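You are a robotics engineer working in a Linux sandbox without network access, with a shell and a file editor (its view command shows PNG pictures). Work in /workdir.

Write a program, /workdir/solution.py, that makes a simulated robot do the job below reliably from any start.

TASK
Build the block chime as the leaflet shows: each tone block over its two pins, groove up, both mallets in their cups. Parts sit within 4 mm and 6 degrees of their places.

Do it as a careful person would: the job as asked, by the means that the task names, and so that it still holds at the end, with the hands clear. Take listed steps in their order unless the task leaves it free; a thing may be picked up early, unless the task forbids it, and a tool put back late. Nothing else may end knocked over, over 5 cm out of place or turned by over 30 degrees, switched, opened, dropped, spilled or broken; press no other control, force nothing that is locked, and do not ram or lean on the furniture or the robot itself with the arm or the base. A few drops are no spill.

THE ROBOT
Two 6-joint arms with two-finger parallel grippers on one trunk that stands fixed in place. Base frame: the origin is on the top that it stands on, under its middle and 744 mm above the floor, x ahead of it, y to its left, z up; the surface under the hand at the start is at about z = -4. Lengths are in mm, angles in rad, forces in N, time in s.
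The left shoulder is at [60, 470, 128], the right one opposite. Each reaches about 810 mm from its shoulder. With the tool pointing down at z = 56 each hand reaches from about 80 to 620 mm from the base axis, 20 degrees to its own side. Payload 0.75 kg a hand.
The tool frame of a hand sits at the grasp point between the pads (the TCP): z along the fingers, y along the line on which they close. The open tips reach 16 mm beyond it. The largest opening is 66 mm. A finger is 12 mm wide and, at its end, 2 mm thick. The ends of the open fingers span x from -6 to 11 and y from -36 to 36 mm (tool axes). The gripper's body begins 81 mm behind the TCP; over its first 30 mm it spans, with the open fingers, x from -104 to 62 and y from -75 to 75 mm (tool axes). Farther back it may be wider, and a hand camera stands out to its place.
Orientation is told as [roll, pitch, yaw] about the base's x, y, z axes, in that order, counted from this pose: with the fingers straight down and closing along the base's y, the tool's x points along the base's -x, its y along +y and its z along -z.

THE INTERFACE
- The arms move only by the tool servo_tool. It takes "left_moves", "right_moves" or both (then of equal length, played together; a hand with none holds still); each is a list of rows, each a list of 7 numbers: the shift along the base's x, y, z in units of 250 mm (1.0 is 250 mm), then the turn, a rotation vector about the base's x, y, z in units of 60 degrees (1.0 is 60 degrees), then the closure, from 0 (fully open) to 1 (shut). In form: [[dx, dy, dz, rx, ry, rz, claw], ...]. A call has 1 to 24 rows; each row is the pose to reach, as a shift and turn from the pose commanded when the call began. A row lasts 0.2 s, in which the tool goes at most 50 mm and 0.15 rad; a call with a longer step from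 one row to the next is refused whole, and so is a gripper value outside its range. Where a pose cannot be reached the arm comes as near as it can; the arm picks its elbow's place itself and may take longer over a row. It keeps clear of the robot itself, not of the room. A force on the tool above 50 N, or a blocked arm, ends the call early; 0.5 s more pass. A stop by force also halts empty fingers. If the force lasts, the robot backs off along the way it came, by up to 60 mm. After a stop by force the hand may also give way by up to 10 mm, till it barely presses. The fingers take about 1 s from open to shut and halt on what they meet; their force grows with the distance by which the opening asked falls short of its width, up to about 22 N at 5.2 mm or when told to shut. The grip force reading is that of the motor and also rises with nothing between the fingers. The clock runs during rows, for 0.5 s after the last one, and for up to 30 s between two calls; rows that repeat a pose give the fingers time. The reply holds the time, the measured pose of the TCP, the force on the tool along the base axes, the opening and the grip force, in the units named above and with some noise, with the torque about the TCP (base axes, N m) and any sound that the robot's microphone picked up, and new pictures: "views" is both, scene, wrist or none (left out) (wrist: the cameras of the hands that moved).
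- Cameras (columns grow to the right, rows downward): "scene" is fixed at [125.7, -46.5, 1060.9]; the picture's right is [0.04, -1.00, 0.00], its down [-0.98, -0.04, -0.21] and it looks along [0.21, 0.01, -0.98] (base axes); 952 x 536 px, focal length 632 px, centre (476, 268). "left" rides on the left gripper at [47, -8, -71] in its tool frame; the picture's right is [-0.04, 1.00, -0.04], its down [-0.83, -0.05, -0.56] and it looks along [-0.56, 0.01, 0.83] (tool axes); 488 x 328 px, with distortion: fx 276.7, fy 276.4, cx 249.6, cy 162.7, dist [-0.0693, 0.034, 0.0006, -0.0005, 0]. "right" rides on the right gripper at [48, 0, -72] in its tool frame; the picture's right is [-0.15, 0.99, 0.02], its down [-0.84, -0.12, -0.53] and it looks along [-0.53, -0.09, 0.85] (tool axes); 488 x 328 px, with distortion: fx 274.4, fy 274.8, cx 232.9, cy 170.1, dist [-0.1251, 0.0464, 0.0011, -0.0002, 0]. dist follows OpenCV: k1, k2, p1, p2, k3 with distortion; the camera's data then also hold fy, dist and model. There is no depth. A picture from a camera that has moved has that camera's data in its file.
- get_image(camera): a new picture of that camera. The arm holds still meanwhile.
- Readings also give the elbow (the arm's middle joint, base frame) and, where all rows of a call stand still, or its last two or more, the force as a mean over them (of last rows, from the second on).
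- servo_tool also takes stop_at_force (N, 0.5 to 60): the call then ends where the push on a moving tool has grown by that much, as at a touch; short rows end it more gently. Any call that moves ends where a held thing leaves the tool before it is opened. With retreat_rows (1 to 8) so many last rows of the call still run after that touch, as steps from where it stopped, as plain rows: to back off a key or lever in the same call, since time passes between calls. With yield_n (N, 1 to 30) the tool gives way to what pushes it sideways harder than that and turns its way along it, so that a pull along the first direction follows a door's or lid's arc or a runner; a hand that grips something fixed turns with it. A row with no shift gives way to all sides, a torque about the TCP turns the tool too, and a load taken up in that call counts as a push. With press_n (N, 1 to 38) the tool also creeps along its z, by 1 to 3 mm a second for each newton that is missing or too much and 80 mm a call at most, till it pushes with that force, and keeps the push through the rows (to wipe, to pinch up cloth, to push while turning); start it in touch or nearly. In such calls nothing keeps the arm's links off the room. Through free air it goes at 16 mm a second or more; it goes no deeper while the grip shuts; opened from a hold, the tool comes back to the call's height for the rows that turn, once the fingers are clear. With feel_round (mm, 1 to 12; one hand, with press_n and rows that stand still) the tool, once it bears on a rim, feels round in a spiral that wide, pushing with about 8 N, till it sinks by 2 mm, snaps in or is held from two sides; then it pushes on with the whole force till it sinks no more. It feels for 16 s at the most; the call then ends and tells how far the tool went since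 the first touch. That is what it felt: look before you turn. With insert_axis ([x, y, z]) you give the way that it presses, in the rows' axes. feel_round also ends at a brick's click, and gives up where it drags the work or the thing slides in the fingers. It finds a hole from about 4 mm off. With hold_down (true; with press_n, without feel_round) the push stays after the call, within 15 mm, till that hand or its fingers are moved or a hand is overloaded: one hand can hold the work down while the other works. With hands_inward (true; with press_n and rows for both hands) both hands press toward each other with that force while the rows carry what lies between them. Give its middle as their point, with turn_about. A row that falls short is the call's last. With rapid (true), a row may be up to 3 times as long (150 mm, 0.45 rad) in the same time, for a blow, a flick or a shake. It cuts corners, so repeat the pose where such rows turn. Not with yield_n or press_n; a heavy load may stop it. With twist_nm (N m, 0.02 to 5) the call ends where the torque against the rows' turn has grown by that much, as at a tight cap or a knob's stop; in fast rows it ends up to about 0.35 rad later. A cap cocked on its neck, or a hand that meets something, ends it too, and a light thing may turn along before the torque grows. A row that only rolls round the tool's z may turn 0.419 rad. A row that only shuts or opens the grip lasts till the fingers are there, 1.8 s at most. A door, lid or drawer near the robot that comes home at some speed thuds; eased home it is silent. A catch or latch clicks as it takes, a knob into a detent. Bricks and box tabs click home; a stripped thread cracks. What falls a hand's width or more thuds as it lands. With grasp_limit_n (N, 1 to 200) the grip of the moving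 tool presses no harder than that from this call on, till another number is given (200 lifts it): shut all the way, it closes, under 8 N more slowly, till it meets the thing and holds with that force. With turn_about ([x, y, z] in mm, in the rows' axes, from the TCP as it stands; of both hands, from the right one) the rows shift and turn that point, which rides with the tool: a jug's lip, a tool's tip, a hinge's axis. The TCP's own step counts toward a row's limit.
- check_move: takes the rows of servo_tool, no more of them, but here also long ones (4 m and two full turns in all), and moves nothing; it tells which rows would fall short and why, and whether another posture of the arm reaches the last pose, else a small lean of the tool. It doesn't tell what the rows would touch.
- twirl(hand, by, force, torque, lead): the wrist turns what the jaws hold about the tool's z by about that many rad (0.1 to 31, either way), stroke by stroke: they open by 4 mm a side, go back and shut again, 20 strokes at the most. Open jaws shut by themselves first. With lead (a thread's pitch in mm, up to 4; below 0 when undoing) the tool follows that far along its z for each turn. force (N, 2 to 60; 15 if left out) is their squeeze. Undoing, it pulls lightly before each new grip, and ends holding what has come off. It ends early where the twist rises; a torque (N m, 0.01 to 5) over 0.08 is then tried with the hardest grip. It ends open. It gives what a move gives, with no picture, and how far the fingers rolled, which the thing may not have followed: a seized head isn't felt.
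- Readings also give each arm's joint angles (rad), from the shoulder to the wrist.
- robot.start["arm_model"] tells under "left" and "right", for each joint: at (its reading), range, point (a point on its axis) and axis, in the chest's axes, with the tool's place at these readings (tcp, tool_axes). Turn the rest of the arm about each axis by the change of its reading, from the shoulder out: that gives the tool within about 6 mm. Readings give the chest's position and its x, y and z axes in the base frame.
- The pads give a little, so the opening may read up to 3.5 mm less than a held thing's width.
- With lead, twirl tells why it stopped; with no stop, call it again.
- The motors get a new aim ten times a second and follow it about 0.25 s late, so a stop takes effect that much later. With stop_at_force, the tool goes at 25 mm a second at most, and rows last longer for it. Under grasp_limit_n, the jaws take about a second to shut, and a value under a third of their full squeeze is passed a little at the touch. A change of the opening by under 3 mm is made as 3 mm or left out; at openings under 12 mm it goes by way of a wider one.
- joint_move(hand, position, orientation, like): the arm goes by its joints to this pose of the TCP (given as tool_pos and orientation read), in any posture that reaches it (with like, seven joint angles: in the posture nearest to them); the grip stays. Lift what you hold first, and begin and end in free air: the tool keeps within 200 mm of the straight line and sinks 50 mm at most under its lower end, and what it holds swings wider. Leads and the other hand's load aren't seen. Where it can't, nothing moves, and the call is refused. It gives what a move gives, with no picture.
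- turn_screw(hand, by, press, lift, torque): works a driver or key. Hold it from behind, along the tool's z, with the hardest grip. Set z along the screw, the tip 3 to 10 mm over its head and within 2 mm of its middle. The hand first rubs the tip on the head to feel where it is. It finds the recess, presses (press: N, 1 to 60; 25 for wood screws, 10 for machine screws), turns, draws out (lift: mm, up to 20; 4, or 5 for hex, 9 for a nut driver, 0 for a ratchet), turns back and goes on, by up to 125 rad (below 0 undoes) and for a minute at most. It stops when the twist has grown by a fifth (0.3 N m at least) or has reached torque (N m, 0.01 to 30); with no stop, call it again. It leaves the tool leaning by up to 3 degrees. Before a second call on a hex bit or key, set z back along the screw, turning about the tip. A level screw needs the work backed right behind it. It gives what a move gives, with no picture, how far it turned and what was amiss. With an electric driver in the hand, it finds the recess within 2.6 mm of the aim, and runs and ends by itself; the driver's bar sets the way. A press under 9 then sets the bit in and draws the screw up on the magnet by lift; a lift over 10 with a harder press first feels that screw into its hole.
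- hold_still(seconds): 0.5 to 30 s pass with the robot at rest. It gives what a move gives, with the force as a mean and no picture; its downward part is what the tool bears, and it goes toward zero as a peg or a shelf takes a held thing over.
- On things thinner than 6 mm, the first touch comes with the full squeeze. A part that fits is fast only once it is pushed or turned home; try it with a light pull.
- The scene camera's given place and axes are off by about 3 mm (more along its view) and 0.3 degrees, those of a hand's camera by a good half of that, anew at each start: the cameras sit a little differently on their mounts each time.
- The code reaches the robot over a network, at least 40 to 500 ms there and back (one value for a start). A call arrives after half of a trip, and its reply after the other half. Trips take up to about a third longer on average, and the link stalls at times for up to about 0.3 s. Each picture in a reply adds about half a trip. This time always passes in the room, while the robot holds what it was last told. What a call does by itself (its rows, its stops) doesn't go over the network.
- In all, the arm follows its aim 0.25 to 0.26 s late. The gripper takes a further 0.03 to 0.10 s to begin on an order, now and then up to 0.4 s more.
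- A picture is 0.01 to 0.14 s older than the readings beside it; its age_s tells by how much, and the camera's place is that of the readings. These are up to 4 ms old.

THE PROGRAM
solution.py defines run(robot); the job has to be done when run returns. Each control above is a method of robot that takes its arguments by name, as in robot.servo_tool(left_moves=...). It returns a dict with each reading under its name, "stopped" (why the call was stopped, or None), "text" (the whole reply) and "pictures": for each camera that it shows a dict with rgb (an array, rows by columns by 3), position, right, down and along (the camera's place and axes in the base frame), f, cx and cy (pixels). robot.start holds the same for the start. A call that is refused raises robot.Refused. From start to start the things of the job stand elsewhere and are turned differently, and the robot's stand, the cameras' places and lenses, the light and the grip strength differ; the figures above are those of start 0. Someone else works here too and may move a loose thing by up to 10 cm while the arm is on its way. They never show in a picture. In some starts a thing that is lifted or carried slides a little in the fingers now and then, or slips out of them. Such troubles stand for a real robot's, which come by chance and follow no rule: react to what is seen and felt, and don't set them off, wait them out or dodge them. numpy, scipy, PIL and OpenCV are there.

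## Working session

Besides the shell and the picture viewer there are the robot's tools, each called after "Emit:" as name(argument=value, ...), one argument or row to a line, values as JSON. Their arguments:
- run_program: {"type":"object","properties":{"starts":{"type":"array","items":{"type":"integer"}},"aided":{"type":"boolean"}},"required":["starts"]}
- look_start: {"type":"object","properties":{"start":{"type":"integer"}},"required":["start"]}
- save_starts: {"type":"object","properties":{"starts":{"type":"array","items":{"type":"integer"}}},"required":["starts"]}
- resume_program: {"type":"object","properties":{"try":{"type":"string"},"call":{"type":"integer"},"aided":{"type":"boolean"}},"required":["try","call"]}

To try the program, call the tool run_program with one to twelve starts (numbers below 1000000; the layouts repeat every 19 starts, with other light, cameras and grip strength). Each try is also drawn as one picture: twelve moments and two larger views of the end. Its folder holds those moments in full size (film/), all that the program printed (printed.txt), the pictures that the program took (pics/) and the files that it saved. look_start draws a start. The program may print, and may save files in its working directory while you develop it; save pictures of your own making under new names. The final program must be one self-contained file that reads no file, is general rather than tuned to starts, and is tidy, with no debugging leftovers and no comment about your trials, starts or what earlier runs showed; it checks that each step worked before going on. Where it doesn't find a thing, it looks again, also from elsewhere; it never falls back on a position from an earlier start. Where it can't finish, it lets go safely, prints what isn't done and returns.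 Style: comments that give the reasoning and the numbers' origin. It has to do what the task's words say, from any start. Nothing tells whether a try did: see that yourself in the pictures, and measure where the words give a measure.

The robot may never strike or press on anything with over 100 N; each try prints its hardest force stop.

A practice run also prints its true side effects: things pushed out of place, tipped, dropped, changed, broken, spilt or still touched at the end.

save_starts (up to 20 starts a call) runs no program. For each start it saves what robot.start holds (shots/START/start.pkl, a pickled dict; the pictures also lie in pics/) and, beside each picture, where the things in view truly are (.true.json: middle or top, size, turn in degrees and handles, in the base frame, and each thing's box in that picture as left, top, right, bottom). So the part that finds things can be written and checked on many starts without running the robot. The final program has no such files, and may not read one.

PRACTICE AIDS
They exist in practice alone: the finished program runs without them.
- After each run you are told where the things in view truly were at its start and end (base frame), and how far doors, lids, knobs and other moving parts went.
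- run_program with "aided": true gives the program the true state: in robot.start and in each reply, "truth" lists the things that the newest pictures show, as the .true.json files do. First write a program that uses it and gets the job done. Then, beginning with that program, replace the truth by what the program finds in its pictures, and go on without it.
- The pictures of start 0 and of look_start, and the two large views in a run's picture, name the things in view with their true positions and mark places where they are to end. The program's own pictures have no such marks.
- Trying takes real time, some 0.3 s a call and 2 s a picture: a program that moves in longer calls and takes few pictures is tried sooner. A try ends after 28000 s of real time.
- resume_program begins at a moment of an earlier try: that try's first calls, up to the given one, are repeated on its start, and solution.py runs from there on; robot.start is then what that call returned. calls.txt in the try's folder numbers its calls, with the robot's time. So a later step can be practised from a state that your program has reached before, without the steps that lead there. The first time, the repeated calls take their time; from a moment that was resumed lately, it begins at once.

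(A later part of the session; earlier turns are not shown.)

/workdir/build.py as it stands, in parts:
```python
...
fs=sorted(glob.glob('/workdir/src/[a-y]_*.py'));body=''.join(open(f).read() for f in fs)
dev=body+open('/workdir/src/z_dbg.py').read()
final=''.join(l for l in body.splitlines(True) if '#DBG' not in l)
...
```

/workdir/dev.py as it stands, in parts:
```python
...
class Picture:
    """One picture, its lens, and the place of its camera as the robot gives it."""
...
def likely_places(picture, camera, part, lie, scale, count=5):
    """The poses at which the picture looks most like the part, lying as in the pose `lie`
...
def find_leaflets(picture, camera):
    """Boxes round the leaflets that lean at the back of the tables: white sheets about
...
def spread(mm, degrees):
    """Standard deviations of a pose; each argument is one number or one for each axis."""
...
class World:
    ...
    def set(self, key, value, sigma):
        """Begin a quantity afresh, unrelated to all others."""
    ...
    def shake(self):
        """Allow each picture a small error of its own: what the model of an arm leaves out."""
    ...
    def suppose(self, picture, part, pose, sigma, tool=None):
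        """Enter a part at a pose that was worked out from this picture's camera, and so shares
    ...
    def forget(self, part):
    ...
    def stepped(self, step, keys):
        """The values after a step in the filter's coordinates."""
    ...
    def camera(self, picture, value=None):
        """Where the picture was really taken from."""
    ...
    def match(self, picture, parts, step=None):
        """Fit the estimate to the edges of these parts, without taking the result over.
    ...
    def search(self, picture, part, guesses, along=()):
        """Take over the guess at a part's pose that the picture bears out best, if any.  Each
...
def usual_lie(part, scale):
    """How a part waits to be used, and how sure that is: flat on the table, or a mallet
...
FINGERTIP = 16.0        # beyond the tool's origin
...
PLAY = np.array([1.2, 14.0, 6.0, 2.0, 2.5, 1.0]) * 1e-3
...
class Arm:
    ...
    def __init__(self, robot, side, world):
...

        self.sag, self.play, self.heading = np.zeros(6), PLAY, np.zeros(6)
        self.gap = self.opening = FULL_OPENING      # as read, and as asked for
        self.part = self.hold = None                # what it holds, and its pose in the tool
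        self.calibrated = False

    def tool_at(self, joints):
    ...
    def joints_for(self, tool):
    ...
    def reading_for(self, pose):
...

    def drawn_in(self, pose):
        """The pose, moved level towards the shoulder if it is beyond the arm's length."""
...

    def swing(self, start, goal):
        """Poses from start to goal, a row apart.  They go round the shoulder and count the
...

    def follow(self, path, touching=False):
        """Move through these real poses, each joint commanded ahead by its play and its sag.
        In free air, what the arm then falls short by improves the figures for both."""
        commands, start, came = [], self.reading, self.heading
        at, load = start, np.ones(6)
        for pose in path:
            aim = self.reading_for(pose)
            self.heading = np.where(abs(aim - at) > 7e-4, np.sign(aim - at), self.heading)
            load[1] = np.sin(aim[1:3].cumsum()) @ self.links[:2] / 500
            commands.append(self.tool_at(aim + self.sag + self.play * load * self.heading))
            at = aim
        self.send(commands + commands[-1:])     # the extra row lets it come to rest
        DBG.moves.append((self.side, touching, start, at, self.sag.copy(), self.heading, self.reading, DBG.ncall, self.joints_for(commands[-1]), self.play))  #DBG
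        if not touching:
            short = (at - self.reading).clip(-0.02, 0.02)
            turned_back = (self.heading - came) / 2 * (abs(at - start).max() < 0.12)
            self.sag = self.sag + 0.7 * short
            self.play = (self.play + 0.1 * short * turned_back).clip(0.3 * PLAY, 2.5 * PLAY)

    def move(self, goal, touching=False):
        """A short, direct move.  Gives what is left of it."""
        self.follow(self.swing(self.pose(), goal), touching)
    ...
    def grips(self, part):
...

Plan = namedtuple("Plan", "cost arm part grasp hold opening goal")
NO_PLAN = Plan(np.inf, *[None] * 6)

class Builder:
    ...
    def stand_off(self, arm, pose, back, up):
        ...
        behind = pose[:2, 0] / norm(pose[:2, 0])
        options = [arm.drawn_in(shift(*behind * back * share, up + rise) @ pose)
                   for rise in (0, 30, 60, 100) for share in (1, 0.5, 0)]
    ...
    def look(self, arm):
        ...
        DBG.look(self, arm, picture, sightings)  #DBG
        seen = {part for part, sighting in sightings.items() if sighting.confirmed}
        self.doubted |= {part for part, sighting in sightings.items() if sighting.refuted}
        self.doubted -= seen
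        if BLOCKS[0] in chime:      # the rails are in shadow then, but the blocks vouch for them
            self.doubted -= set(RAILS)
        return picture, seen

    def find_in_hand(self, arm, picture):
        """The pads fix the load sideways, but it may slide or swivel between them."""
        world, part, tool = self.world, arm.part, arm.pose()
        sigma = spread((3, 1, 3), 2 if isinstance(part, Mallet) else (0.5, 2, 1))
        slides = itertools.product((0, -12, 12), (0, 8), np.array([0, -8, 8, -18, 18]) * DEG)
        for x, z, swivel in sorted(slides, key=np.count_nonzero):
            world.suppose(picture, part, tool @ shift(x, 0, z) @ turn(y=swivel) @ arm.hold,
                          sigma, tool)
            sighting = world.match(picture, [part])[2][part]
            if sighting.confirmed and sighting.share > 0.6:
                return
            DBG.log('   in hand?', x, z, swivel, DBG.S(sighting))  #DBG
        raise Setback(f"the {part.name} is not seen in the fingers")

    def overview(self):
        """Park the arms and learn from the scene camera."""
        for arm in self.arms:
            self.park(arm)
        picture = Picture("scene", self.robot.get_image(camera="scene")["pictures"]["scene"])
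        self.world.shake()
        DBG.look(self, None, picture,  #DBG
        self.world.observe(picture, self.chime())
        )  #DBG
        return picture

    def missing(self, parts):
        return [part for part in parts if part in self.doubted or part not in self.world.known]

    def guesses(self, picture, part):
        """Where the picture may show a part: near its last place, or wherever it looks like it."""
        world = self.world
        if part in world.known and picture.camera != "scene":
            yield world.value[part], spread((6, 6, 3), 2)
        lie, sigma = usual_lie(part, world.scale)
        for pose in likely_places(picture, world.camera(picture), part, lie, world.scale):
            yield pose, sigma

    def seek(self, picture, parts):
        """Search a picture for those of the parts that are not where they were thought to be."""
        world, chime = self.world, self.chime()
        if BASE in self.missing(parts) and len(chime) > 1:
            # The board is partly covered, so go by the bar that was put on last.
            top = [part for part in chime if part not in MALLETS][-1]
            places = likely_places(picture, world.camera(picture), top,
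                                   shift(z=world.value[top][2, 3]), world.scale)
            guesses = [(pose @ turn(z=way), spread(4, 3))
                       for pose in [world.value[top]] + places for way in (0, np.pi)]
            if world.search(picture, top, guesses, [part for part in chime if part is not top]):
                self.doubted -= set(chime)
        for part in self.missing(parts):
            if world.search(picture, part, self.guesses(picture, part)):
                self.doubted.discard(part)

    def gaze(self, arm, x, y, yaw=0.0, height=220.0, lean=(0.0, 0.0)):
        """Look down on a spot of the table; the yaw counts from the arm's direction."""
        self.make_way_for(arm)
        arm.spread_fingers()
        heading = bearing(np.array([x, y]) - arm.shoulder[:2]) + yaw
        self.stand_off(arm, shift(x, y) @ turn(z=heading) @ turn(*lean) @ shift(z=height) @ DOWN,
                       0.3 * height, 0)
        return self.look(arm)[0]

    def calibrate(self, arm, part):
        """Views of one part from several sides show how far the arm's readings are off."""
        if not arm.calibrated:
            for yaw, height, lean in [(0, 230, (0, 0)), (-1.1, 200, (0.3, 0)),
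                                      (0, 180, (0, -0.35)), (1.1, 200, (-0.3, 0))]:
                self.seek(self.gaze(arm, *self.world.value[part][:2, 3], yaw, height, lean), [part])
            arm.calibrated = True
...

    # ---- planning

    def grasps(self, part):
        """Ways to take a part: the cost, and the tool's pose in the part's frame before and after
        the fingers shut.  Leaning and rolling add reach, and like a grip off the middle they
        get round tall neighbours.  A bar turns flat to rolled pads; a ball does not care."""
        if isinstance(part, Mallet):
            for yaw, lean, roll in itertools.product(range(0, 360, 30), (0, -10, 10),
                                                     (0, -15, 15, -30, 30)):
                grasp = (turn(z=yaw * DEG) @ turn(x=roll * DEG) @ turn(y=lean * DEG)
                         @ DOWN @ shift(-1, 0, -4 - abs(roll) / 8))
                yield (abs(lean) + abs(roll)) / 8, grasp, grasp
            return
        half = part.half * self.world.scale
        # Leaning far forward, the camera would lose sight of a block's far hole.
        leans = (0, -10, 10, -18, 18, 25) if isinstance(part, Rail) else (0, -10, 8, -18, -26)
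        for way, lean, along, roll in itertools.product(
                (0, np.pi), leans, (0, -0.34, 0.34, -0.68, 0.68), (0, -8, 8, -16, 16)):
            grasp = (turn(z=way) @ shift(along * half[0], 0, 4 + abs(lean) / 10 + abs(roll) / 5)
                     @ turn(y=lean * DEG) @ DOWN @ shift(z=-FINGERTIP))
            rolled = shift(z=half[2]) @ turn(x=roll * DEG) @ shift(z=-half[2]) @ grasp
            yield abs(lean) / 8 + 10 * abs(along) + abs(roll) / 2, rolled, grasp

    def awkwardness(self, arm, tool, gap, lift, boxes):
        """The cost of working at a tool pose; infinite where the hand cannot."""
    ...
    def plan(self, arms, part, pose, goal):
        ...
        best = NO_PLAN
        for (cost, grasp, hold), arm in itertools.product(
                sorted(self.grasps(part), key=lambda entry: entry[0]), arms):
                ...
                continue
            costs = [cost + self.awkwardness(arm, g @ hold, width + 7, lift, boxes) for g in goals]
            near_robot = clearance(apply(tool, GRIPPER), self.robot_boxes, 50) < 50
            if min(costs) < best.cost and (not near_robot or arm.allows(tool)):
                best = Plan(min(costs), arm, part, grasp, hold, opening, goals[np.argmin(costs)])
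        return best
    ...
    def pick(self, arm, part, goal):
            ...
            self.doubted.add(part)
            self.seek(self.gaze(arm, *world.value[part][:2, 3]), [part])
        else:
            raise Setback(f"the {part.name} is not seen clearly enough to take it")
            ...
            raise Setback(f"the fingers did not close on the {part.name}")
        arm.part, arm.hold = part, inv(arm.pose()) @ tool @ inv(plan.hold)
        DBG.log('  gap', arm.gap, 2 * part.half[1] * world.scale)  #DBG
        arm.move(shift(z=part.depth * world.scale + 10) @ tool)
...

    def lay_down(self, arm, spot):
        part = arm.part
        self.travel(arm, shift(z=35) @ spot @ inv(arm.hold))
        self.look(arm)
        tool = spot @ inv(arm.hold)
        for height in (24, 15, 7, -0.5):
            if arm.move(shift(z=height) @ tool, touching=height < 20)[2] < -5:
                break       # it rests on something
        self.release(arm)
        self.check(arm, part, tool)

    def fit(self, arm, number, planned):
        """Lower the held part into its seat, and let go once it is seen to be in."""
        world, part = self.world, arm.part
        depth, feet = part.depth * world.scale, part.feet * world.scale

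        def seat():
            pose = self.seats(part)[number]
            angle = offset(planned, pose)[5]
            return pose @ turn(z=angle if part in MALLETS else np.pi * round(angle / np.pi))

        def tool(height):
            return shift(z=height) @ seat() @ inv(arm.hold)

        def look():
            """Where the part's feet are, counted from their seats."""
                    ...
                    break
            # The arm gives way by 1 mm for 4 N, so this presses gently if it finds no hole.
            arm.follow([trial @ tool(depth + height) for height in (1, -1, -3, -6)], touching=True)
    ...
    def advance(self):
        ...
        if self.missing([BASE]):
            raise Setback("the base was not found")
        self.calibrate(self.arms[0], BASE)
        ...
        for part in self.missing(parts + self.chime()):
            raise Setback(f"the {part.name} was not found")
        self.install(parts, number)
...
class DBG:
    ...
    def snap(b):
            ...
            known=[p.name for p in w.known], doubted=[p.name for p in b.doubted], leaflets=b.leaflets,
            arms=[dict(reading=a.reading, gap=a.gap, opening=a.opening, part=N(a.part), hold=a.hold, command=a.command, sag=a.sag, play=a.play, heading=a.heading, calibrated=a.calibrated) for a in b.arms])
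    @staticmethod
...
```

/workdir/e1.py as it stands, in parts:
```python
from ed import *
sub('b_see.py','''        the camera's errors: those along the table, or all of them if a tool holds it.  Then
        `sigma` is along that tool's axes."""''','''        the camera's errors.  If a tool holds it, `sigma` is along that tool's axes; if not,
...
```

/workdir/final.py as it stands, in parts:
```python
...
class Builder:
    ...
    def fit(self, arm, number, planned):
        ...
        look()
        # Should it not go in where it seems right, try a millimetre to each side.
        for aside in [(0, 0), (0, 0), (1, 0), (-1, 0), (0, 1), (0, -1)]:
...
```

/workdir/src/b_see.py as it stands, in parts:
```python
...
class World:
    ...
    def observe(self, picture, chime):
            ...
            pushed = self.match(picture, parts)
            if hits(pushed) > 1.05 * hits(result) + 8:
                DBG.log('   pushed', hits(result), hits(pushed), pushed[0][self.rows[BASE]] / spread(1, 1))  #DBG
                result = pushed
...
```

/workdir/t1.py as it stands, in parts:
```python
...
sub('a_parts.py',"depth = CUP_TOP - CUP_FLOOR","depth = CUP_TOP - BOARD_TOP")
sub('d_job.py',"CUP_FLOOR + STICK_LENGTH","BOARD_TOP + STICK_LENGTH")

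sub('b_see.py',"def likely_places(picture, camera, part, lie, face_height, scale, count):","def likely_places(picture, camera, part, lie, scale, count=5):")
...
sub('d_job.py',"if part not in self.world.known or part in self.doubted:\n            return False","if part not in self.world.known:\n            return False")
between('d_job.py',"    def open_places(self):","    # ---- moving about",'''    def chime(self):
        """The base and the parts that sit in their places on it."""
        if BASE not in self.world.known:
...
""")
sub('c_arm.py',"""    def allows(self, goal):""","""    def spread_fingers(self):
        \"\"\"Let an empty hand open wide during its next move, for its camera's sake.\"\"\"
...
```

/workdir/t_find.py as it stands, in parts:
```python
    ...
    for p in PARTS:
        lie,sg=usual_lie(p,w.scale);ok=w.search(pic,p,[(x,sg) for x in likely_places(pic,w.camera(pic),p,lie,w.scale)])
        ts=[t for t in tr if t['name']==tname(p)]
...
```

View /workdir/v/m1.png

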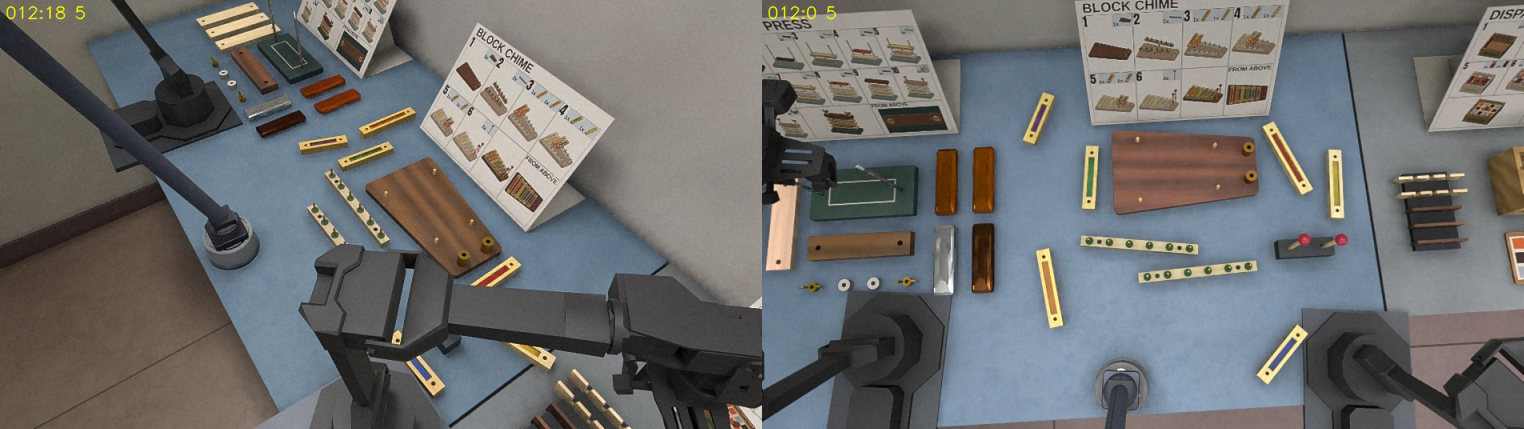

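```bash
cd /workdir && export OMP_NUM_THREADS=1 && cat > e2.py <<'E'
from ed import *
# ---- arm
sub('c_arm.py','''        self.sag, self.play, self.heading = np.zeros(6), PLAY, np.zeros(6)
''','''        self.play, self.heading = PLAY, np.zeros(6)     # heading: each joint's last direction
''')
sub('c_arm.py','''        self.part = self.hold = None                # what it holds, and its pose in the tool
''','''        self.part = self.hold = None                # what it holds, and its pose in the tool
        self.source = None                          # the pose from which that was taken
''')
between('c_arm.py','''    def drawn_in(''','''    def swing(''','''    def drawn_in(self, pose, bend=0.22):
        """The pose, moved level towards the shoulder till the elbow is bent by so much."""
        inward = self.shoulder[:2] - pose[:2, 3]
        for _ in range(150):
            if self.reading_for(pose)[2] > bend:
                break
            pose = shift(*3 * inward / norm(inward)) @ pose
        return pose

''')
between('c_arm.py','''    def follow(''','''    def move(''','''    def follow(self, path, touching=False):
        """Move through these real poses, each joint commanded ahead by its play.  What the arm
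        then falls short by in free air is sag, which the next moves make up for."""
        commands, start, came = [], self.reading, self.heading
        at, load = start, np.ones(6)
        for pose in path:
            aim = self.reading_for(pose)
            self.heading = np.where(abs(aim - at) > 7e-4, np.sign(aim - at), self.heading)
            load[1] = np.sin(aim[1:3].cumsum()) @ self.links[:2] / 500
            commands.append(self.tool_at(aim + self.play * load * self.heading))
            at = aim
        self.send(commands + commands[-1:])     # the extra row lets it come to rest
        DBG.moves.append((self.side, touching, start, at, 0, self.heading, self.reading, DBG.ncall, self.joints_for(commands[-1]), self.play))  #DBG
        if not touching:
            sag = offset(self.tool_at(at), self.tool_at(self.reading))
            self.command = nudge(self.command, -0.7 * sag.clip(-spread(20, 3), spread(20, 3)))
            turned_back = (self.heading - came) / 2 * (abs(at - start).max() < 0.12)
            lag = (at - self.reading).clip(-0.02, 0.02) * turned_back
            self.play = (self.play + 0.1 * lag).clip(0.3 * PLAY, 2.5 * PLAY)

''')
sub('z_dbg.py','sag=a.sag, ','source=a.source, ')
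# ---- job
sub('d_job.py','''Plan = namedtuple("Plan", "cost arm part grasp hold opening goal")
NO_PLAN = Plan(np.inf, *[None] * 6)''','''MOST_SETBACKS = 14

Plan = namedtuple("Plan", "cost arm part grasp opening goal")
NO_PLAN = Plan(np.inf, *[None] * 5)''')
sub('d_job.py','''options = [arm.drawn_in(shift(*behind * back * share, up + rise) @ pose)''','''options = [arm.drawn_in(shift(*behind * back * share, up + rise) @ pose, 0.45)''')
between('d_job.py','''        seen = {part for part, sighting in sightings.items() if sighting.confirmed}''','''    def missing(''','''        seen = {part for part, sighting in sightings.items() if sighting.confirmed}
        # Far, slanting views are too poor to cast doubt on anything.
        near = {part: sighting for part, sighting in sightings.items()
                if norm(offset(world.value[part], world.camera(picture))[:3]) < 420}
        self.doubted |= {part for part, sighting in near.items() if sighting.refuted}
        if sum(0.4 * near[part].count - near[part].hits for part in chime if part in near) > 2:
            self.doubted.add(BASE)
        self.doubted -= seen
        if BLOCKS[0] in chime:      # the rails are in shadow then, but the blocks vouch for them
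            self.doubted -= set(RAILS)
        return picture, seen

    def find_in_hand(self, arm, picture):
        """The pads fix the load sideways, but it may slide or swivel between them, and a bar
        that is held askew may turn flat to them."""
        world, part, tool = self.world, arm.part, arm.pose()
        sigma = spread((3, 1, 3), 2 if part in MALLETS else (0.5 + 30 * abs(arm.hold[1, 2]), 2, 1))
        slides = itertools.product((0, -12, 12), (0, 8), np.array([0, -8, 8, -18, 18]) * DEG)
        for x, z, swivel in sorted(slides, key=np.count_nonzero):
            world.suppose(picture, part, tool @ shift(x, 0, z) @ turn(y=swivel) @ arm.hold,
                          sigma, tool)
            sighting = world.match(picture, [part])[2][part]
            if sighting.confirmed and sighting.share > 0.6:
                return
            DBG.log('   in hand?', x, z, swivel, DBG.S(sighting))  #DBG
        world.suppose(picture, part, tool @ arm.hold, sigma, tool)
        raise Setback(f"the {part.name} is not seen in the fingers")

    def scene(self):
        """Take a picture with the scene camera and learn from it."""
        picture = Picture("scene", self.robot.get_image(camera="scene")["pictures"]["scene"])
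        self.world.shake()
        DBG.watch(self, picture)  #DBG
        self.world.observe(picture, self.chime())
        return picture

    def overview(self):
        """A scene picture, with the empty hands out of the way."""
        for arm in self.arms:
            if not arm.part:
                self.park(arm)
        return self.scene()

''')
between('d_job.py','''    def guesses(''','''    # ---- planning''','''    def guesses(self, picture, part):
        """Where the picture may show a part: near its last place, or wherever it looks like it."""
        world = self.world
        if part in world.known and picture.camera != "scene":
            yield world.value[part], spread((6, 6, 3), 2)
        lie, sigma = usual_lie(part, world.scale)
        for pose in likely_places(picture, world.camera(picture), part, lie, world.scale):
            yield pose, sigma

    def seek(self, picture, parts):
        """Search a picture for those of the parts that are not where they were thought to be.
        Gives the places where it shows something like them, but not all of it."""
        world, chime, leads = self.world, self.chime(), []
        if BASE in self.missing(parts) and len(chime) > 1:
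            # The board is partly covered, so go by the bar that was put on last.
            top = [part for part in chime if part not in MALLETS][-1]
            places = likely_places(picture, world.camera(picture), top,
                                   shift(z=world.value[top][2, 3]), world.scale)
            guesses = [(pose @ turn(z=way), spread(4, 3))
                       for pose in [world.value[top]] + places for way in (0, np.pi)]
            found, leads = world.search(picture, top, guesses, [p for p in chime if p is not top])
            if found:
                self.doubted -= set(chime)
        for part in self.missing(parts):
            found, places = world.search(picture, part, self.guesses(picture, part))
            leads += places
            if found:
                self.doubted.discard(part)
        return leads

    def gaze(self, arm, spot, yaw=0.0, lean=(0.0, 0.0)):
        """Look at a spot of the table.  The yaw counts from the arm's direction; a spot near
        the shoulder is looked at more from the side."""
        self.make_way_for(arm)
        arm.spread_fingers()
        for more in (0, 1, -1, 2, -2):
            view = (shift(*spot[:2]) @ turn(z=bearing(spot[:2] - arm.shoulder[:2]) + yaw + more)
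                    @ shift(-80) @ turn(*lean) @ shift(z=215) @ DOWN)
            if norm(view[:2, 3] - arm.shoulder[:2]) > 170 and abs(yaw + more) < 2.2:
                break
        self.stand_off(arm, view, 0, 0)
        return self.look(arm)[0]

    def calibrate(self, arm, part):
        """Views of one part from several sides show how far the arm's readings are off."""
        if not arm.calibrated:
            for yaw, lean in [(0, (0, 0)), (-1.1, (0.3, 0)), (0, (0, -0.3)), (1.1, (-0.3, 0))]:
                self.seek(self.gaze(arm, self.world.value[part][:2, 3], yaw, lean), [part])
            arm.calibrated = True

    def survey(self, parts):
        """Find those of the parts that are missing: where they were last seen, with the scene
        camera, and at last with the hands' cameras all over the table."""
        world, visited = self.world, []

        def search_round(*spots):
            spots = list(spots)
            while spots and self.missing(parts):
                spot = np.array(spots.pop())
                visits = sum(norm(spot - other) < 50 for other in visited)
                arm = self.arms[int(norm(spot - self.arms[0].shoulder[:2]) > 620 and spot[1] > 0)]
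                if visits < 2:
                    visited.append(spot)
                    if not self.missing([BASE]):
                        self.calibrate(arm, BASE)
                    spots += self.seek(self.gaze(arm, spot, 1.2 * visits), parts)

        for part in parts:
            if part in self.doubted:
                search_round(*[world.value[part][:2, 3]] * 2)
        for part in self.doubted - set(self.chime()):
            world.forget(part)
        if self.missing(parts):
            search_round(*self.seek(self.overview(), parts))
        for y, x in itertools.product((-300, -470, -130, 40, 210), (330, 500, 170)):
            search_round((x, y))
            if self.missing(parts):     # the arm may have hidden it from the scene camera before
                self.seek(self.scene(), parts)

''')
between('d_job.py','''    def grasps(''','''    def awkwardness(''','''    def grasps(self, part):
        """Ways to take a part: the cost, and the tool's pose in the part's frame.  Leaning and
        rolling add reach, and like a grip off the middle they get round tall neighbours."""
        if isinstance(part, Mallet):
            for yaw, lean, roll in itertools.product(range(0, 360, 30), (0, -10, 10),
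                                                     (0, -15, 15, -30, 30)):
                yield ((abs(lean) + abs(roll)) / 8,
                       turn(z=yaw * DEG) @ turn(x=roll * DEG) @ turn(y=lean * DEG)
                       @ DOWN @ shift(-1, 0, -4 - abs(roll) / 8))
            return
        half = part.half * self.world.scale
        # Leaning far forward, the camera would lose sight of a block's far hole.
        leans = (0, -10, 10, -18, 18, 25) if isinstance(part, Rail) else (0, -10, 8, -18, -26)
        for way, lean, along, roll in itertools.product(
                (0, np.pi), leans, (0, -0.34, 0.34, -0.68, 0.68), (0, -8, 8, -16, 16)):
            tips = 4 + abs(lean) / 10 + abs(roll) / 5       # their height over the bar's underside
            yield (abs(lean) / 8 + 10 * abs(along) + abs(roll) / 2,
                   shift(z=half[2]) @ turn(x=roll * DEG) @ turn(z=way)
                   @ shift(along * half[0], 0, tips - half[2])
                   @ turn(y=lean * DEG) @ DOWN @ shift(z=-FINGERTIP))

''')
sub('d_job.py','for (cost, grasp, hold), arm in','for (cost, grasp), arm in')
sub('d_job.py','self.awkwardness(arm, g @ hold, width + 7','self.awkwardness(arm, g @ grasp, width + 7')
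sub('d_job.py','arm, part, grasp, hold, opening, goals','arm, part, grasp, opening, goals')
sub('d_job.py','''            self.seek(self.gaze(arm, *world.value[part][:2, 3]), [part])
        else:''','''            self.survey([part])
            self.make_way_for(arm)
        else:''')
sub('d_job.py','''        arm.part, arm.hold = part, inv(arm.pose()) @ tool @ inv(plan.hold)
''','''        arm.part, arm.source = part, world.value[part]
        arm.hold = inv(arm.pose()) @ arm.source
''')
between('d_job.py','''    def lay_down(''','''    def fit(''','''    def lay_down(self, arm, spot):
        part = arm.part
        self.travel(arm, shift(z=35) @ spot @ inv(arm.hold))
        with suppress(Setback):     # unseen, it goes down as it last sat in the fingers
            self.look(arm)
        tool = spot @ inv(arm.hold)
        self.settle(arm, shift(z=20) @ tool, [(0, 0, 0)], 1.5)
        for height in (12, 5, -0.5):
            if arm.move(shift(z=height) @ tool, touching=True)[2] < -5:
                break       # it rests on something
        self.release(arm)
        self.check(arm, part, tool)

    def put_aside(self, arm):
        """Free a hand: its load goes back to where it lay, or else to a bare spot."""
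        part, boxes = arm.part, self.obstacles(arm.part)
        bulk = np.vstack([skin(*box) for box in part.boxes]) * self.world.scale
        spots = [arm.source]
        if arm.source[2, 3] > 5 or clearance(apply(arm.source, bulk), boxes) < 4:
            spots = [spot @ turn(z=way) for spot in self.free_spots(self.overview(), part, [arm])[:12]
                     for way in (0, np.pi)]
        self.lay_down(arm, min(spots, key=lambda spot: self.awkwardness(
            arm, spot @ inv(arm.hold), arm.gap + 8, 30, boxes) // 4))

''')
between('d_job.py','''            # The arm gives way by 1 mm for 4 N''','''            DBG.log('MISSED\'''','''            # The arm gives way by 1 mm for 4 N, so this presses gently if it finds no hole.
            for heights in [(1, -1, -3, -6), (-8, -9.5)]:
                arm.follow([trial @ tool(depth + height) for height in heights], touching=True)
                DBG.log('  probe F', arm.force)  #DBG
                self.jostle(part)
                miss = look()
                entered = miss[:, 2].max() < depth - 3 and abs(miss[:, :2]).max() < 6
                if entered or miss[:, 2].max() > depth - 0.5:
                    break
            if entered:
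                break
''')
sub('d_job.py','''self.sits_in(part, seat()))  #DBG
''','''self.sits_in(part, seat()))  #DBG
        if self.missing([part]) or not self.sits_in(part, seat()):
            raise Setback(f"the {part.name} is not seen in its place")
''')
between('d_job.py','''        self.planned = self.pick(''','''def run(robot)''','''        self.fit(plan.arm, number, self.pick(plan.arm, part, goal))

    def back_off(self):
        """After a setback, open the empty hands and raise both."""
        for arm in self.arms:
            if arm.part and not arm.grips(arm.part):    # it fell, from about here
                self.world.value[arm.part] = arm.pose() @ arm.hold
                self.world.forget(arm.part)
                self.doubted.add(arm.part)
                arm.part = None
            with suppress(Setback):
                if not arm.part:
                    arm.grip(max(arm.opening, arm.gap + 8))
                if arm.pose()[2, 3] < CRUISE:
                    arm.move(arm.drawn_in(shift(z=50) @ arm.pose()))

    def get_bearings(self):
        """Find what the scene camera shows, and measure the right arm against the base."""
        picture = self.overview()
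        self.leaflets = find_leaflets(picture, self.world.camera(picture))
        self.seek(picture, PARTS)
        self.survey([BASE])
        if not self.missing([BASE]):
            self.calibrate(self.arms[0], BASE)

    def advance(self):
        """Fill the next open place.  False once a last look finds none."""
        for arm in self.arms:
            if arm.part:
                self.put_aside(arm)
        if not self.arms[0].calibrated:
            self.get_bearings()
        self.survey(PARTS)
        if self.missing([BASE]):
            raise Setback("the base was not found")
        if not self.open_places():
            for yaw in (-0.7, 0.7):
                self.gaze(self.arms[0], self.world.value[BASE][:2, 3], yaw)
            self.survey(PARTS)
        parts, number = (self.open_places() + [([], None)])[0]
        for part in self.missing(self.chime() + parts):
            raise Setback(f"the {part.name} was not found")
        if parts:
            self.install(parts, number)
        return bool(parts)

    def build(self):
        setbacks = []
        # The same trouble four times over will not go away.
        while len(setbacks) < MOST_SETBACKS and all(setbacks.count(why) < 4 for why in setbacks):
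            try:
                if not self.advance():
                    print("The chime is built.")
                    break
            except (Setback, self.robot.Refused) as why:
                DBG.log('SETBACK', why)  #DBG
                setbacks.append(str(why))
                self.back_off()
        else:
            undone = [part.name for part in PARTS if part not in self.chime() or self.missing([part])]
            print(f"Stopped, as {setbacks[-1]}.  Not done: {', '.join(undone)}.")
        for arm in sorted(self.arms, key=lambda arm: not arm.part):
            with suppress(Setback, self.robot.Refused):
                if arm.part:
                    self.put_aside(arm)
                self.park(arm)


''')
sub('d_job.py','Builder(robot).finish()','Builder(robot).build()')
sub('z_dbg.py','Builder.finish','Builder.build')
sub('a_parts.py','from collections import namedtuple\n','from collections import namedtuple\nfrom contextlib import suppress\n')
sub('z_dbg.py','''    snaps = {}
''','''    @staticmethod
    def watch(b, pic):
        def observe(*a):
            del b.world.observe
            DBG.look(b, None, pic, b.world.observe(*a))
        b.world.observe = observe
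    snaps = {}
''')
E
python e2.py && python build.py && cat > t3.py <<'E'
"feeds the pictures of a recorded try through the present code: look + seek"
import sys,replay,dev
from dev import *
start,calls,_=replay.loadrec(sys.argv[1]);last=int(sys.argv[2])
class R:
    Refused=KeyError
    def get_image(s,camera): return s.reply
r=R();r.start=start;b=Builder(r);DBG.cand=lambda *a:0;DBG.verbose=True
for i,(n,k,rep) in enumerate(calls[:last]):
    if n=='get_image':
        DBG.ncall=i+1;r.reply=rep;c=k['camera'];pic=b.scene() if c=='scene' else b.look(b.world.arms[c])[0]
        m=b.missing(PARTS);leads=b.seek(pic,PARTS);w=b.world
        print('     found',[p.name for p in m if p not in b.missing(PARTS)],'leads',np.round(leads).tolist(),'sd',np.sqrt(w.cov[0,0]).round(4))
E
python t3.py 012:18 57 | tr -s ' ' | cut -c1-190
```

```text
[5] look scene s 1.0000
 found ['base', 'first rail', 'orange block', 'green block', 'purple block'] leads [] sd 0.0125
[8] look right bas:62/62 1ra:155/155 ora:119/119 gre:118/118 pur:120/120 s 1.0219 [ 0.18 0.04 0.16 -0.55 0.73 -2.96]
 found [] leads [[189.0, -117.0], [187.0, -76.0]] sd 0.0112
[12] look left bas:44/44 1ra:100/101 ora:114/114 gre:115/115 pur:8/8 s 1.0180 [ 0.39 -0.32 -0.13 -3.2 0.46 0.46]
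 found [] leads [] sd 0.0095
[15] look right bas:163/163 1ra:70/70 s 1.0231 [-0. -0.08 0.22 -0.55 0.79 -3.14]
 found ['red block', 'yellow block'] leads [] sd 0.0063
[19] look left bas:74/77 1ra:79/79 ora:79/83 gre:120/120 pur:49/49 red:7/7 s 1.0241 [ 0.74 -0.03 -0.38 -3.18 0.45 0.95]
 found [] leads [[191.0, -119.0]] sd 0.0042
[21] look left bas:79/93![1.0, 0.23] 1ra:9/9 ora:53/53 gre:119/119 pur:119/119 red:0/3! s 1.0254 [ 0.88 0.09 -0.51 -3.16 0.45 1.11]
 found [] leads [] sd 0.0032
[23] look left bas:77/83![1.0, 0.4] 1ra:72/72 ora:84/84 gre:116/116 pur:49/49 red:7/7 s 1.0255 [ 0.9 0.11 -0.52 -3.17 0.46 1.13]
 found [] leads [[191.0, -119.0]] sd 0.0031
[25] look left bas:140/159![1.0, 0.33] 1ra:93/103[0.6, 1.0] ora:24/24 gre:117/120 pur:119/119 red:11/13[0.6] yel:54/66 s 1.0273 [ 0.88 0.11 -0.22 -3.15 0.17 1.1 ]
 found [] leads [[192.0, -119.0]] sd 0.002
[27] look left bas:140/156![1.0, 0.44] 1ra:59/60 ora:116/120 gre:119/119 pur:119/119 red:2/2 s 1.0277 [ 0.89 0.06 -0.2 -3.15 0.18 1.11]
 found [] leads [] sd 0.0017
[31] pushed 66 84 [ 3.64 -0.25 0.01 -0. -0. -0.16]
[31] look right bas:37/37 ora:1/1 gre:46/46 s 1.0282 [-0.02 0.08 -0.31 -0.59 1.13 -3.04]
 found [] leads [] sd 0.0017
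[35] look left bas:123/151![1.0, 0.42] 1ra:93/103 ora:17/17 gre:118/120 pur:119/119 red:9/12 yel:47/50 s 1.0283 [ 0.87 0.07 -0.24 -3.14 0.21 1.11]
 found [] leads [[192.0, -119.0], [178.0, -417.0]] sd 0.0016
[37] look left bas:122/158![1.0, 0.38] 1ra:66/68 ora:116/119 gre:119/119 pur:119/119 red:2/3 s 1.0285 [ 0.86 0.05 -0.25 -3.14 0.23 1.1 ]
 found [] leads [] sd 0.0015
[41] look right bas:36/36 ora:3/3 gre:45/45 s 1.0285 [-0.02 0.07 -0.3 -0.59 1.13 -3.03]
 found [] leads [] sd 0.0015
[43] look right bas:103/164 1ra:75/75 ora:111/117 gre:101/101 pur:22/22 red:8/8 s 1.0295 [ 0.21 0.25 -0.99 -1.23 1.66 -2.75]
 found [] leads [[192.0, -119.0], [190.0, -78.0]] sd 0.0015
[45] pushed 105 140 [-2.62 0.05 0.01 0.01 -0. 0.37]
[45] look right bas:45/45 1ra:18/18 gre:66/66 pur:11/12 s 1.0291 [ 0.24 0.29 -0.99 -1.22 1.61 -2.71]
 found [] leads [] sd 0.0015
[47] look right bas:42/42 1ra:102/103 ora:62/64 gre:106/106 pur:119/119 s 1.0282 [ 0.1 0.18 -1.07 -1.16 1.8 -2.84]
 found ['second rail'] leads [] sd 0.0013
[49] look right bas:119/120 1ra:1/1 red:112/112 yel:106/106 2ra:134/134 s 1.0279 [ 0.08 0.18 -1.07 -1.15 1.8 -2.87]
 found ['first mallet'] leads [[368.0, -357.0], [408.0, -354.0]] sd 0.0013
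[51] look right bas:47/50 red:50/50 s 1.0280 [ 0.06 0.18 -1.05 -1.15 1.79 -2.89]
 found [] leads [[409.0, -354.0]] sd 0.0012
[53] look right bas:92/92 1ra:110/118 ora:13/13 gre:34/35 pur:39/41 red:3/3 yel:36/48[0.55] 2ra:115/115 s 1.0289 [ 0.07 0.2 -0.9 -1.1 1.63 -2.92]
 found ['second mallet'] leads [[177.0, -415.0]] sd 0.001
[55] look right bas:35/35 red:46/46 yel:120/120 1ma:27/27 2ma:24/28 s 1.0289 [ 0.08 0.21 -0.9 -1.1 1.63 -2.92]
 found [] leads [] sd 0.0009
[57] look right bas:62/62 red:55/55 yel:1/1 s 1.0289 [ 0.08 0.2 -0.89 -1.11 1.63 -2.92]
 found [] leads [[409.0, -354.0]] sd 0.0009
```

```bash
cd /workdir && export OMP_NUM_THREADS=1 && cat > t3.py <<'E'
"t3.py RUN last [show calls]: feeds the pictures of a recorded try through the present code: look + seek"
import sys,os,replay,dev
from dev import *
from viz import overlay;from mont import mont
start,calls,_=replay.loadrec(sys.argv[1]);last=int(sys.argv[2]);show=[int(a) for a in sys.argv[3:]];ims=[]
class R:
    Refused=KeyError
    def get_image(s,camera): return s.reply
r=R();r.start=start;b=Builder(r);DBG.cand=lambda *a:0;DBG.verbose=not show
for i,(n,k,rep) in enumerate(calls[:last]):
    if n=='get_image':
        DBG.ncall=i+1;r.reply=rep;c=k['camera'];pic=b.scene() if c=='scene' else b.look(b.world.arms[c])[0];w=b.world
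        if i+1 in show: w.match(pic,list(w.known));ims.append(overlay(pic,DBG.edges,1.6));print(i+1,DBG.P(w.value[BASE]),w.scale,w.value['stand'])
        if show and c!='scene': continue
        m=b.missing(PARTS);leads=b.seek(pic,PARTS)
        print('     found',[p.name for p in m if p not in b.missing(PARTS)],'leads',np.round(leads).tolist(),'sd',np.sqrt(w.cov[0,0]).round(4))
if show: mont(ims,2,'v/m1.png',1,[str(s) for s in show])
E
python t3.py 012:18 46 25 31 43 45; python -c "
from lib0 import truth
print([t for t in truth(18) if t['name']=='chime base'])"
```

```text
     found ['base', 'first rail', 'orange block', 'green block', 'purple block'] leads [] sd 0.0125
25 (408.0,-158.7,0.3 y-90.4 t0.0) 1.0271330447128073 [-6.59078243e-13  3.11901071e-13  6.17938844e+00]
31 (411.8,-159.0,0.3 y-90.6 t0.0) 1.0280830424721967 [-4.04635986e-13  8.40007743e-13  5.14138879e+00]
43 (410.3,-159.9,0.5 y-90.9 t0.0) 1.0295111281261768 [-1.35775540e-12  1.50710839e-12  4.81564482e+00]
45 (407.7,-159.8,0.5 y-90.5 t0.0) 1.0290318434718961 [-9.89122452e-13  1.92564679e-12  4.74015061e+00]
[{'name': 'chime base', 'centre': [410.0, -157.0, 16.0], 'size': [308.0, 186.0, 45.0], 'yaw': -90.0, 'tilt': 0, 'foot_top_z': [-6.0, 39.0], 'box': [512, 199, 627, 349]}]
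```

View /workdir/v/m1.png

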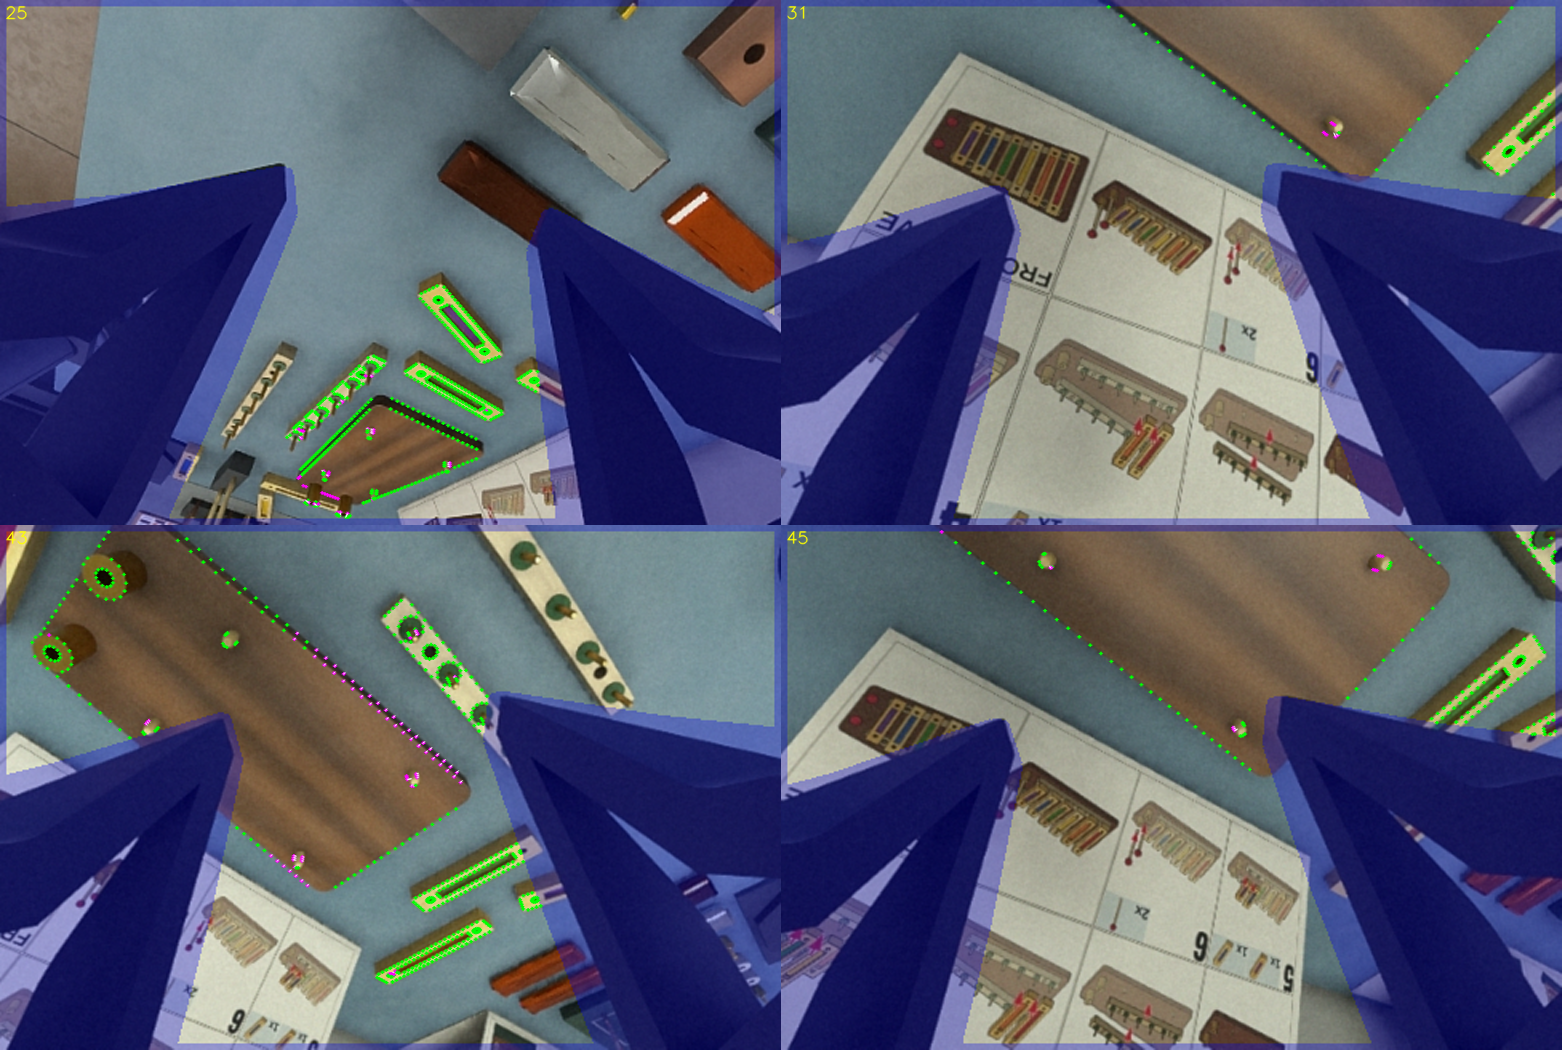

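```bash
cd /workdir && export OMP_NUM_THREADS=1 && cat > t4.py <<'E'
import sys,os,replay,dev
from dev import *
np.set_printoptions(precision=2,suppress=True,linewidth=200)
def free(b,pic):
    w=b.world;w.set('shake',np.eye(4),spread(5,1));step,cov,sg=w.match(pic,list(w.known));v=w.stepped(step,w.rows)
    a=w.arms[pic.camera];q=a.joints_for(pic.pose@inv(a.given_mount))
    T0=w.camera(pic)@inv(w.value[pic.camera,'mount']);T1=w.camera(pic,v)@inv(w.value[pic.camera,'mount'])
    print('q',q,'cam err',offset(w.camera(pic,v),w.camera(pic))/spread(1,1),'sd',np.sqrt(np.diag(cov))[w.rows['shake']]/spread(1,1),'dq',(a.reading_for(T1)-a.reading_for(T0))/DEG,[DBG.S(s) for s in sg.values() if s.count]);w.shake()
b,p=replay.state('012:6',159);free(b,p);free(b,replay.state('012:6',157)[1])
start,calls,_=replay.loadrec('012:18')
class R:
    Refused=KeyError
    def get_image(s,camera): return s.reply
r=R();r.start=start;b=Builder(r);DBG.cand=lambda *a:0
for i,(n,k,rep) in enumerate(calls[:58]):
    if n=='get_image' and i+1 not in(31,41):
        DBG.ncall=i+1;r.reply=rep;c=k['camera'];pic=b.scene() if c=='scene' else b.look(b.world.arms[c])[0]
        if c=='scene': b.seek(pic,PARTS)
print(*[l[:150] for l in DBG.lines[-8:]],sep='\n')
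for n in (31,41,43):
    r.reply=calls[n-1][2];free(b,b.arms[0].picture());print(calls[n-2][2]['right_joint angles'],calls[n-2][2]['right_wrist_force'],r.reply['pictures']['right']['age_s'])
E
python t4.py
```

```text
q [ 0.92  0.99  0.45 -0.09  1.68 -2.28] cam err [-0.1   0.11  0.25 -0.06 -0.04  0.02] sd [0.32 0.38 0.27 0.09 0.08 0.06] dq [ 0.03  0.04 -0.11 -0.07  0.1  -0.01] ['19/20', '59/59', '2/2', '66/66', '27/27', '62/62']
q [ 0.83  1.12  0.14 -0.1   1.85 -2.37] cam err [ 6.07 -0.88 -0.46 -0.11  0.03 -0.12] sd [0.42 0.44 0.23 0.09 0.09 0.07] dq [-0.5   4.2  -8.14 -0.13  3.98 -0.86] ['28/44', '67/67', '150/153[1.0, 0.62]', '76/76', '5/5', '62/62']
[43]   look right bas:163/164 1ra:72/72 ora:111/116 gre:96/96 pur:13/13 s 1.0281 [-0.11  0.01  0.13 -0.6   0.74 -3.12]
[45]   look right bas:44/44 1ra:18/18 gre:59/59 pur:5/5 s 1.0282 [ 0.01  0.14 -0.06 -0.63  0.81 -3.  ]
[47]   look right bas:40/40 1ra:96/98 ora:65/67 gre:109/109 pur:113/113 s 1.0283 [-0.02  0.13 -0.05 -0.62  0.81 -3.02]
[49]   look right bas:123/125 s 1.0283 [-0.02  0.14 -0.06 -0.62  0.81 -3.02]
[51]   look right bas:46/49 s 1.0284 [-0.01  0.16 -0.04 -0.61  0.78 -3.01]
[53]   look right bas:89/89 1ra:110/118 ora:13/13 gre:34/35 pur:39/41 s 1.0284 [ 0.01  0.16 -0.05 -0.61  0.79 -2.99]
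[55]   look right bas:35/35 s 1.0284 [ 0.01  0.15 -0.04 -0.62  0.79 -2.99]
[57]   look right bas:62/62 s 1.0284 [ 0.02  0.15 -0.03 -0.62  0.79 -2.99]
q [0.55 0.98 0.21 0.01 1.95 0.07] cam err [-5.21 -0.6  -2.68  0.26 -0.22 -0.65] sd [1.47 2.23 3.72 0.41 0.45 0.19] dq [ 0.16 -4.12  8.22  0.11 -4.44  0.83] ['22/37', '2/2', '45/45']
[0.555, 0.785, 0.0, 0.394, 0.012, 1.951, 0.065] [-5.1, -2.4, -0.3] 0.047
q [0.54 0.96 0.23 0.02 1.93 0.06] cam err [-4.93 -0.3  -3.09  0.27 -0.15 -0.62] sd [1.43 2.24 3.77 0.41 0.45 0.2 ] dq [ 0.16 -3.63  7.37  0.14 -4.02  0.8 ] ['24/37', '2/2', '44/44']
[0.543, 0.764, 0.0, 0.431, 0.017, 1.929, 0.056] [2.2, 1.4, 3.0] 0.017
q [0.9  0.2  1.42 0.01 1.51 0.04] cam err [ 0.04  0.03  0.12  0.02 -0.02  0.01] sd [0.54 0.42 0.3  0.07 0.08 0.06] dq [ 0.   -0.01 -0.02 -0.   -0.01 -0.01] ['163/164', '75/75', '111/116', '100/101', '19/19']
[0.899, 0.005, 0.0, 1.609, 0.012, 1.508, 0.04] [4.3, 6.0, 1.6] 0.027
```

```bash
cd /workdir && export OMP_NUM_THREADS=1 && cat >> t4.py <<'E'
from mont import mont
ims=[]
def model(b,pic,k=2.2):
    w=b.world;e=w.expected_edges(pic,w.value,list(w.known));im=cv2.resize(pic.rgb.astype(np.uint8),None,fx=k,fy=k,interpolation=cv2.INTER_CUBIC)
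    for p in e[4]: cv2.circle(im,tuple(((p+.5)*k-.5).round().astype(int).tolist()),1,(0,255,0),-1)
    return im
r.reply=calls[30][2];ims.append(model(b,b.arms[0].picture())[:400,300:])
b,p=replay.state('012:6',159);ims.append(model(b,replay.state('012:6',157)[1])[:400,150:924])
mont(ims,2,'v/m1.png',1,['31','157'])
E
python t4.py >/dev/null
```

```text
(no output)
```

View /workdir/v/m1.png

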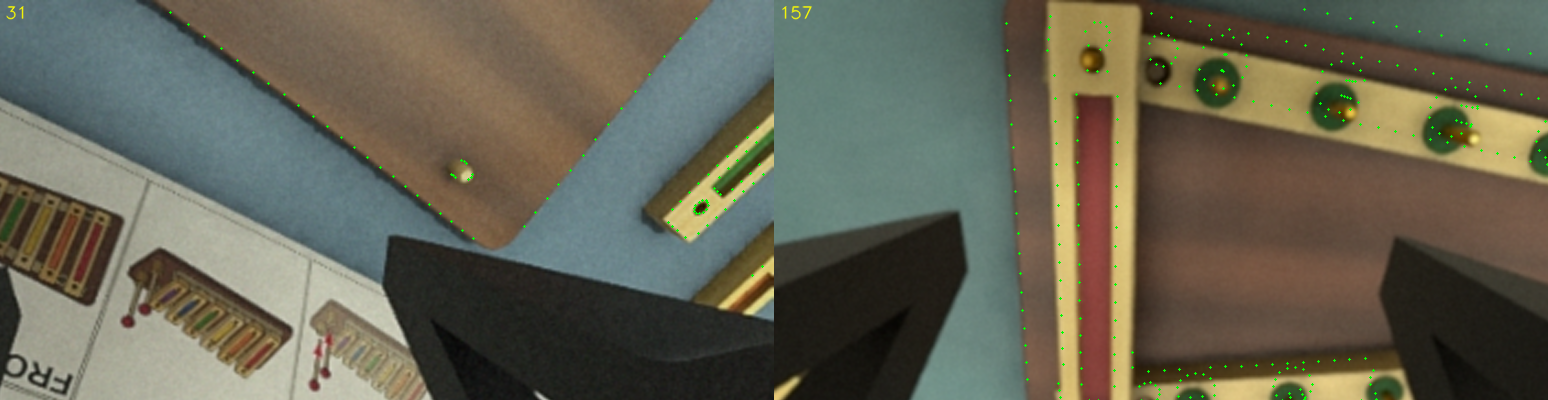

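```bash
cd /workdir && export OMP_NUM_THREADS=1 && cat > e3.py <<'E'
from ed import *
sub('b_see.py','''            if hits(pushed) > 1.05 * hits(result) + 8:
''','''            if hits(pushed) > 1.05 * hits(result) + 28:     # more than one shadowed edge gives
''')
between('d_job.py','''            self.look(arm)
            if BASE in self.doubted:
                raise Setback("the base has moved")''','''        # Should it not go in''','''            self.look(arm)
            miss = apply(world.value[part], feet) - apply(seat(), feet)
            DBG.log('   feet', (miss - (0, 0, depth)).ravel())  #DBG
            return miss

        # The base may be moved while the hand is on its way.
        back, up = (-15, 30) if part in MALLETS else (0.85 * part.half[0], 55)
        for sure in (False, True):
            self.make_way_for(arm)
            self.stand_off(arm, tool(depth), back, up)
            look()
            if sure or BASE not in self.doubted:
                self.travel(arm, tool(depth + 14))
                look()
            if sure or BASE not in self.doubted:
                break
            self.survey([BASE])
            if self.missing([BASE]) or np.isinf(
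                    self.awkwardness(arm, tool(0), arm.gap + 8, depth, self.obstacles(part))):
                raise Setback("the base has been moved")

''')
E
python e3.py && python build.py dev && python -m pyflakes final.py; python t_find.py 12 18 6 31 25 37 2>&1 | cut -c1-110
```

```text
12 WRONG(base,444) WRONG(first rail,255) WRONG(second rail,255) 13 WRONG(orange block,466) 13 WRONG(green bloc
18 WRONG(base,439) WRONG(first rail,226) WRONG(second rail,226) 7 WRONG(orange block,513) 5 WRONG(green block,
6 5 6 7 WRONG(red block,524) WRONG(orange block,430) 7 6 WRONG(blue block,637) WRONG(purple block,610) 7 7 s 0
31 WRONG(base,444) 3 WRONG(second rail,255) 1 WRONG(orange block,466) 2 3 4 4 3 2 s 1.013/1.019 11+2s ['0.41 [
25 WRONG(base,445) 7 7 WRONG(red block,524) WRONG(orange block,430) 10 5 WRONG(blue block,637) 7 WRONG(first m
37 WRONG(base,439) 1 1 WRONG(red block,527) WRONG(orange block,513) WRONG(yellow block,593) 1 0 1 2 2 s 1.028/
python3.13: No module named pyflakes
```

```bash
cd /workdir && sed -i 's/p,lie,w.scale)\])$/p,lie,w.scale)])[0]/' t_find.py && cat > rep <<'E'
#!/bin/bash
# rep RUN : the notable lines of each try
for d in /workdir/runs/$1_start*; do echo "== ${d##*/} $(grep -c PLACED $d/log.txt) placed; $(head -1 $d/printed.txt | cut -c1-150)"; grep -E "SETBACK|MISSED|CRASH|pushed|False$|Error|RELAY|${2:-zzzz}" $d/log.txt | tr -s ' ' | cut -c1-110 | head -${N:-14}; done
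E
chmod +x rep
```

```text
(no output)
```

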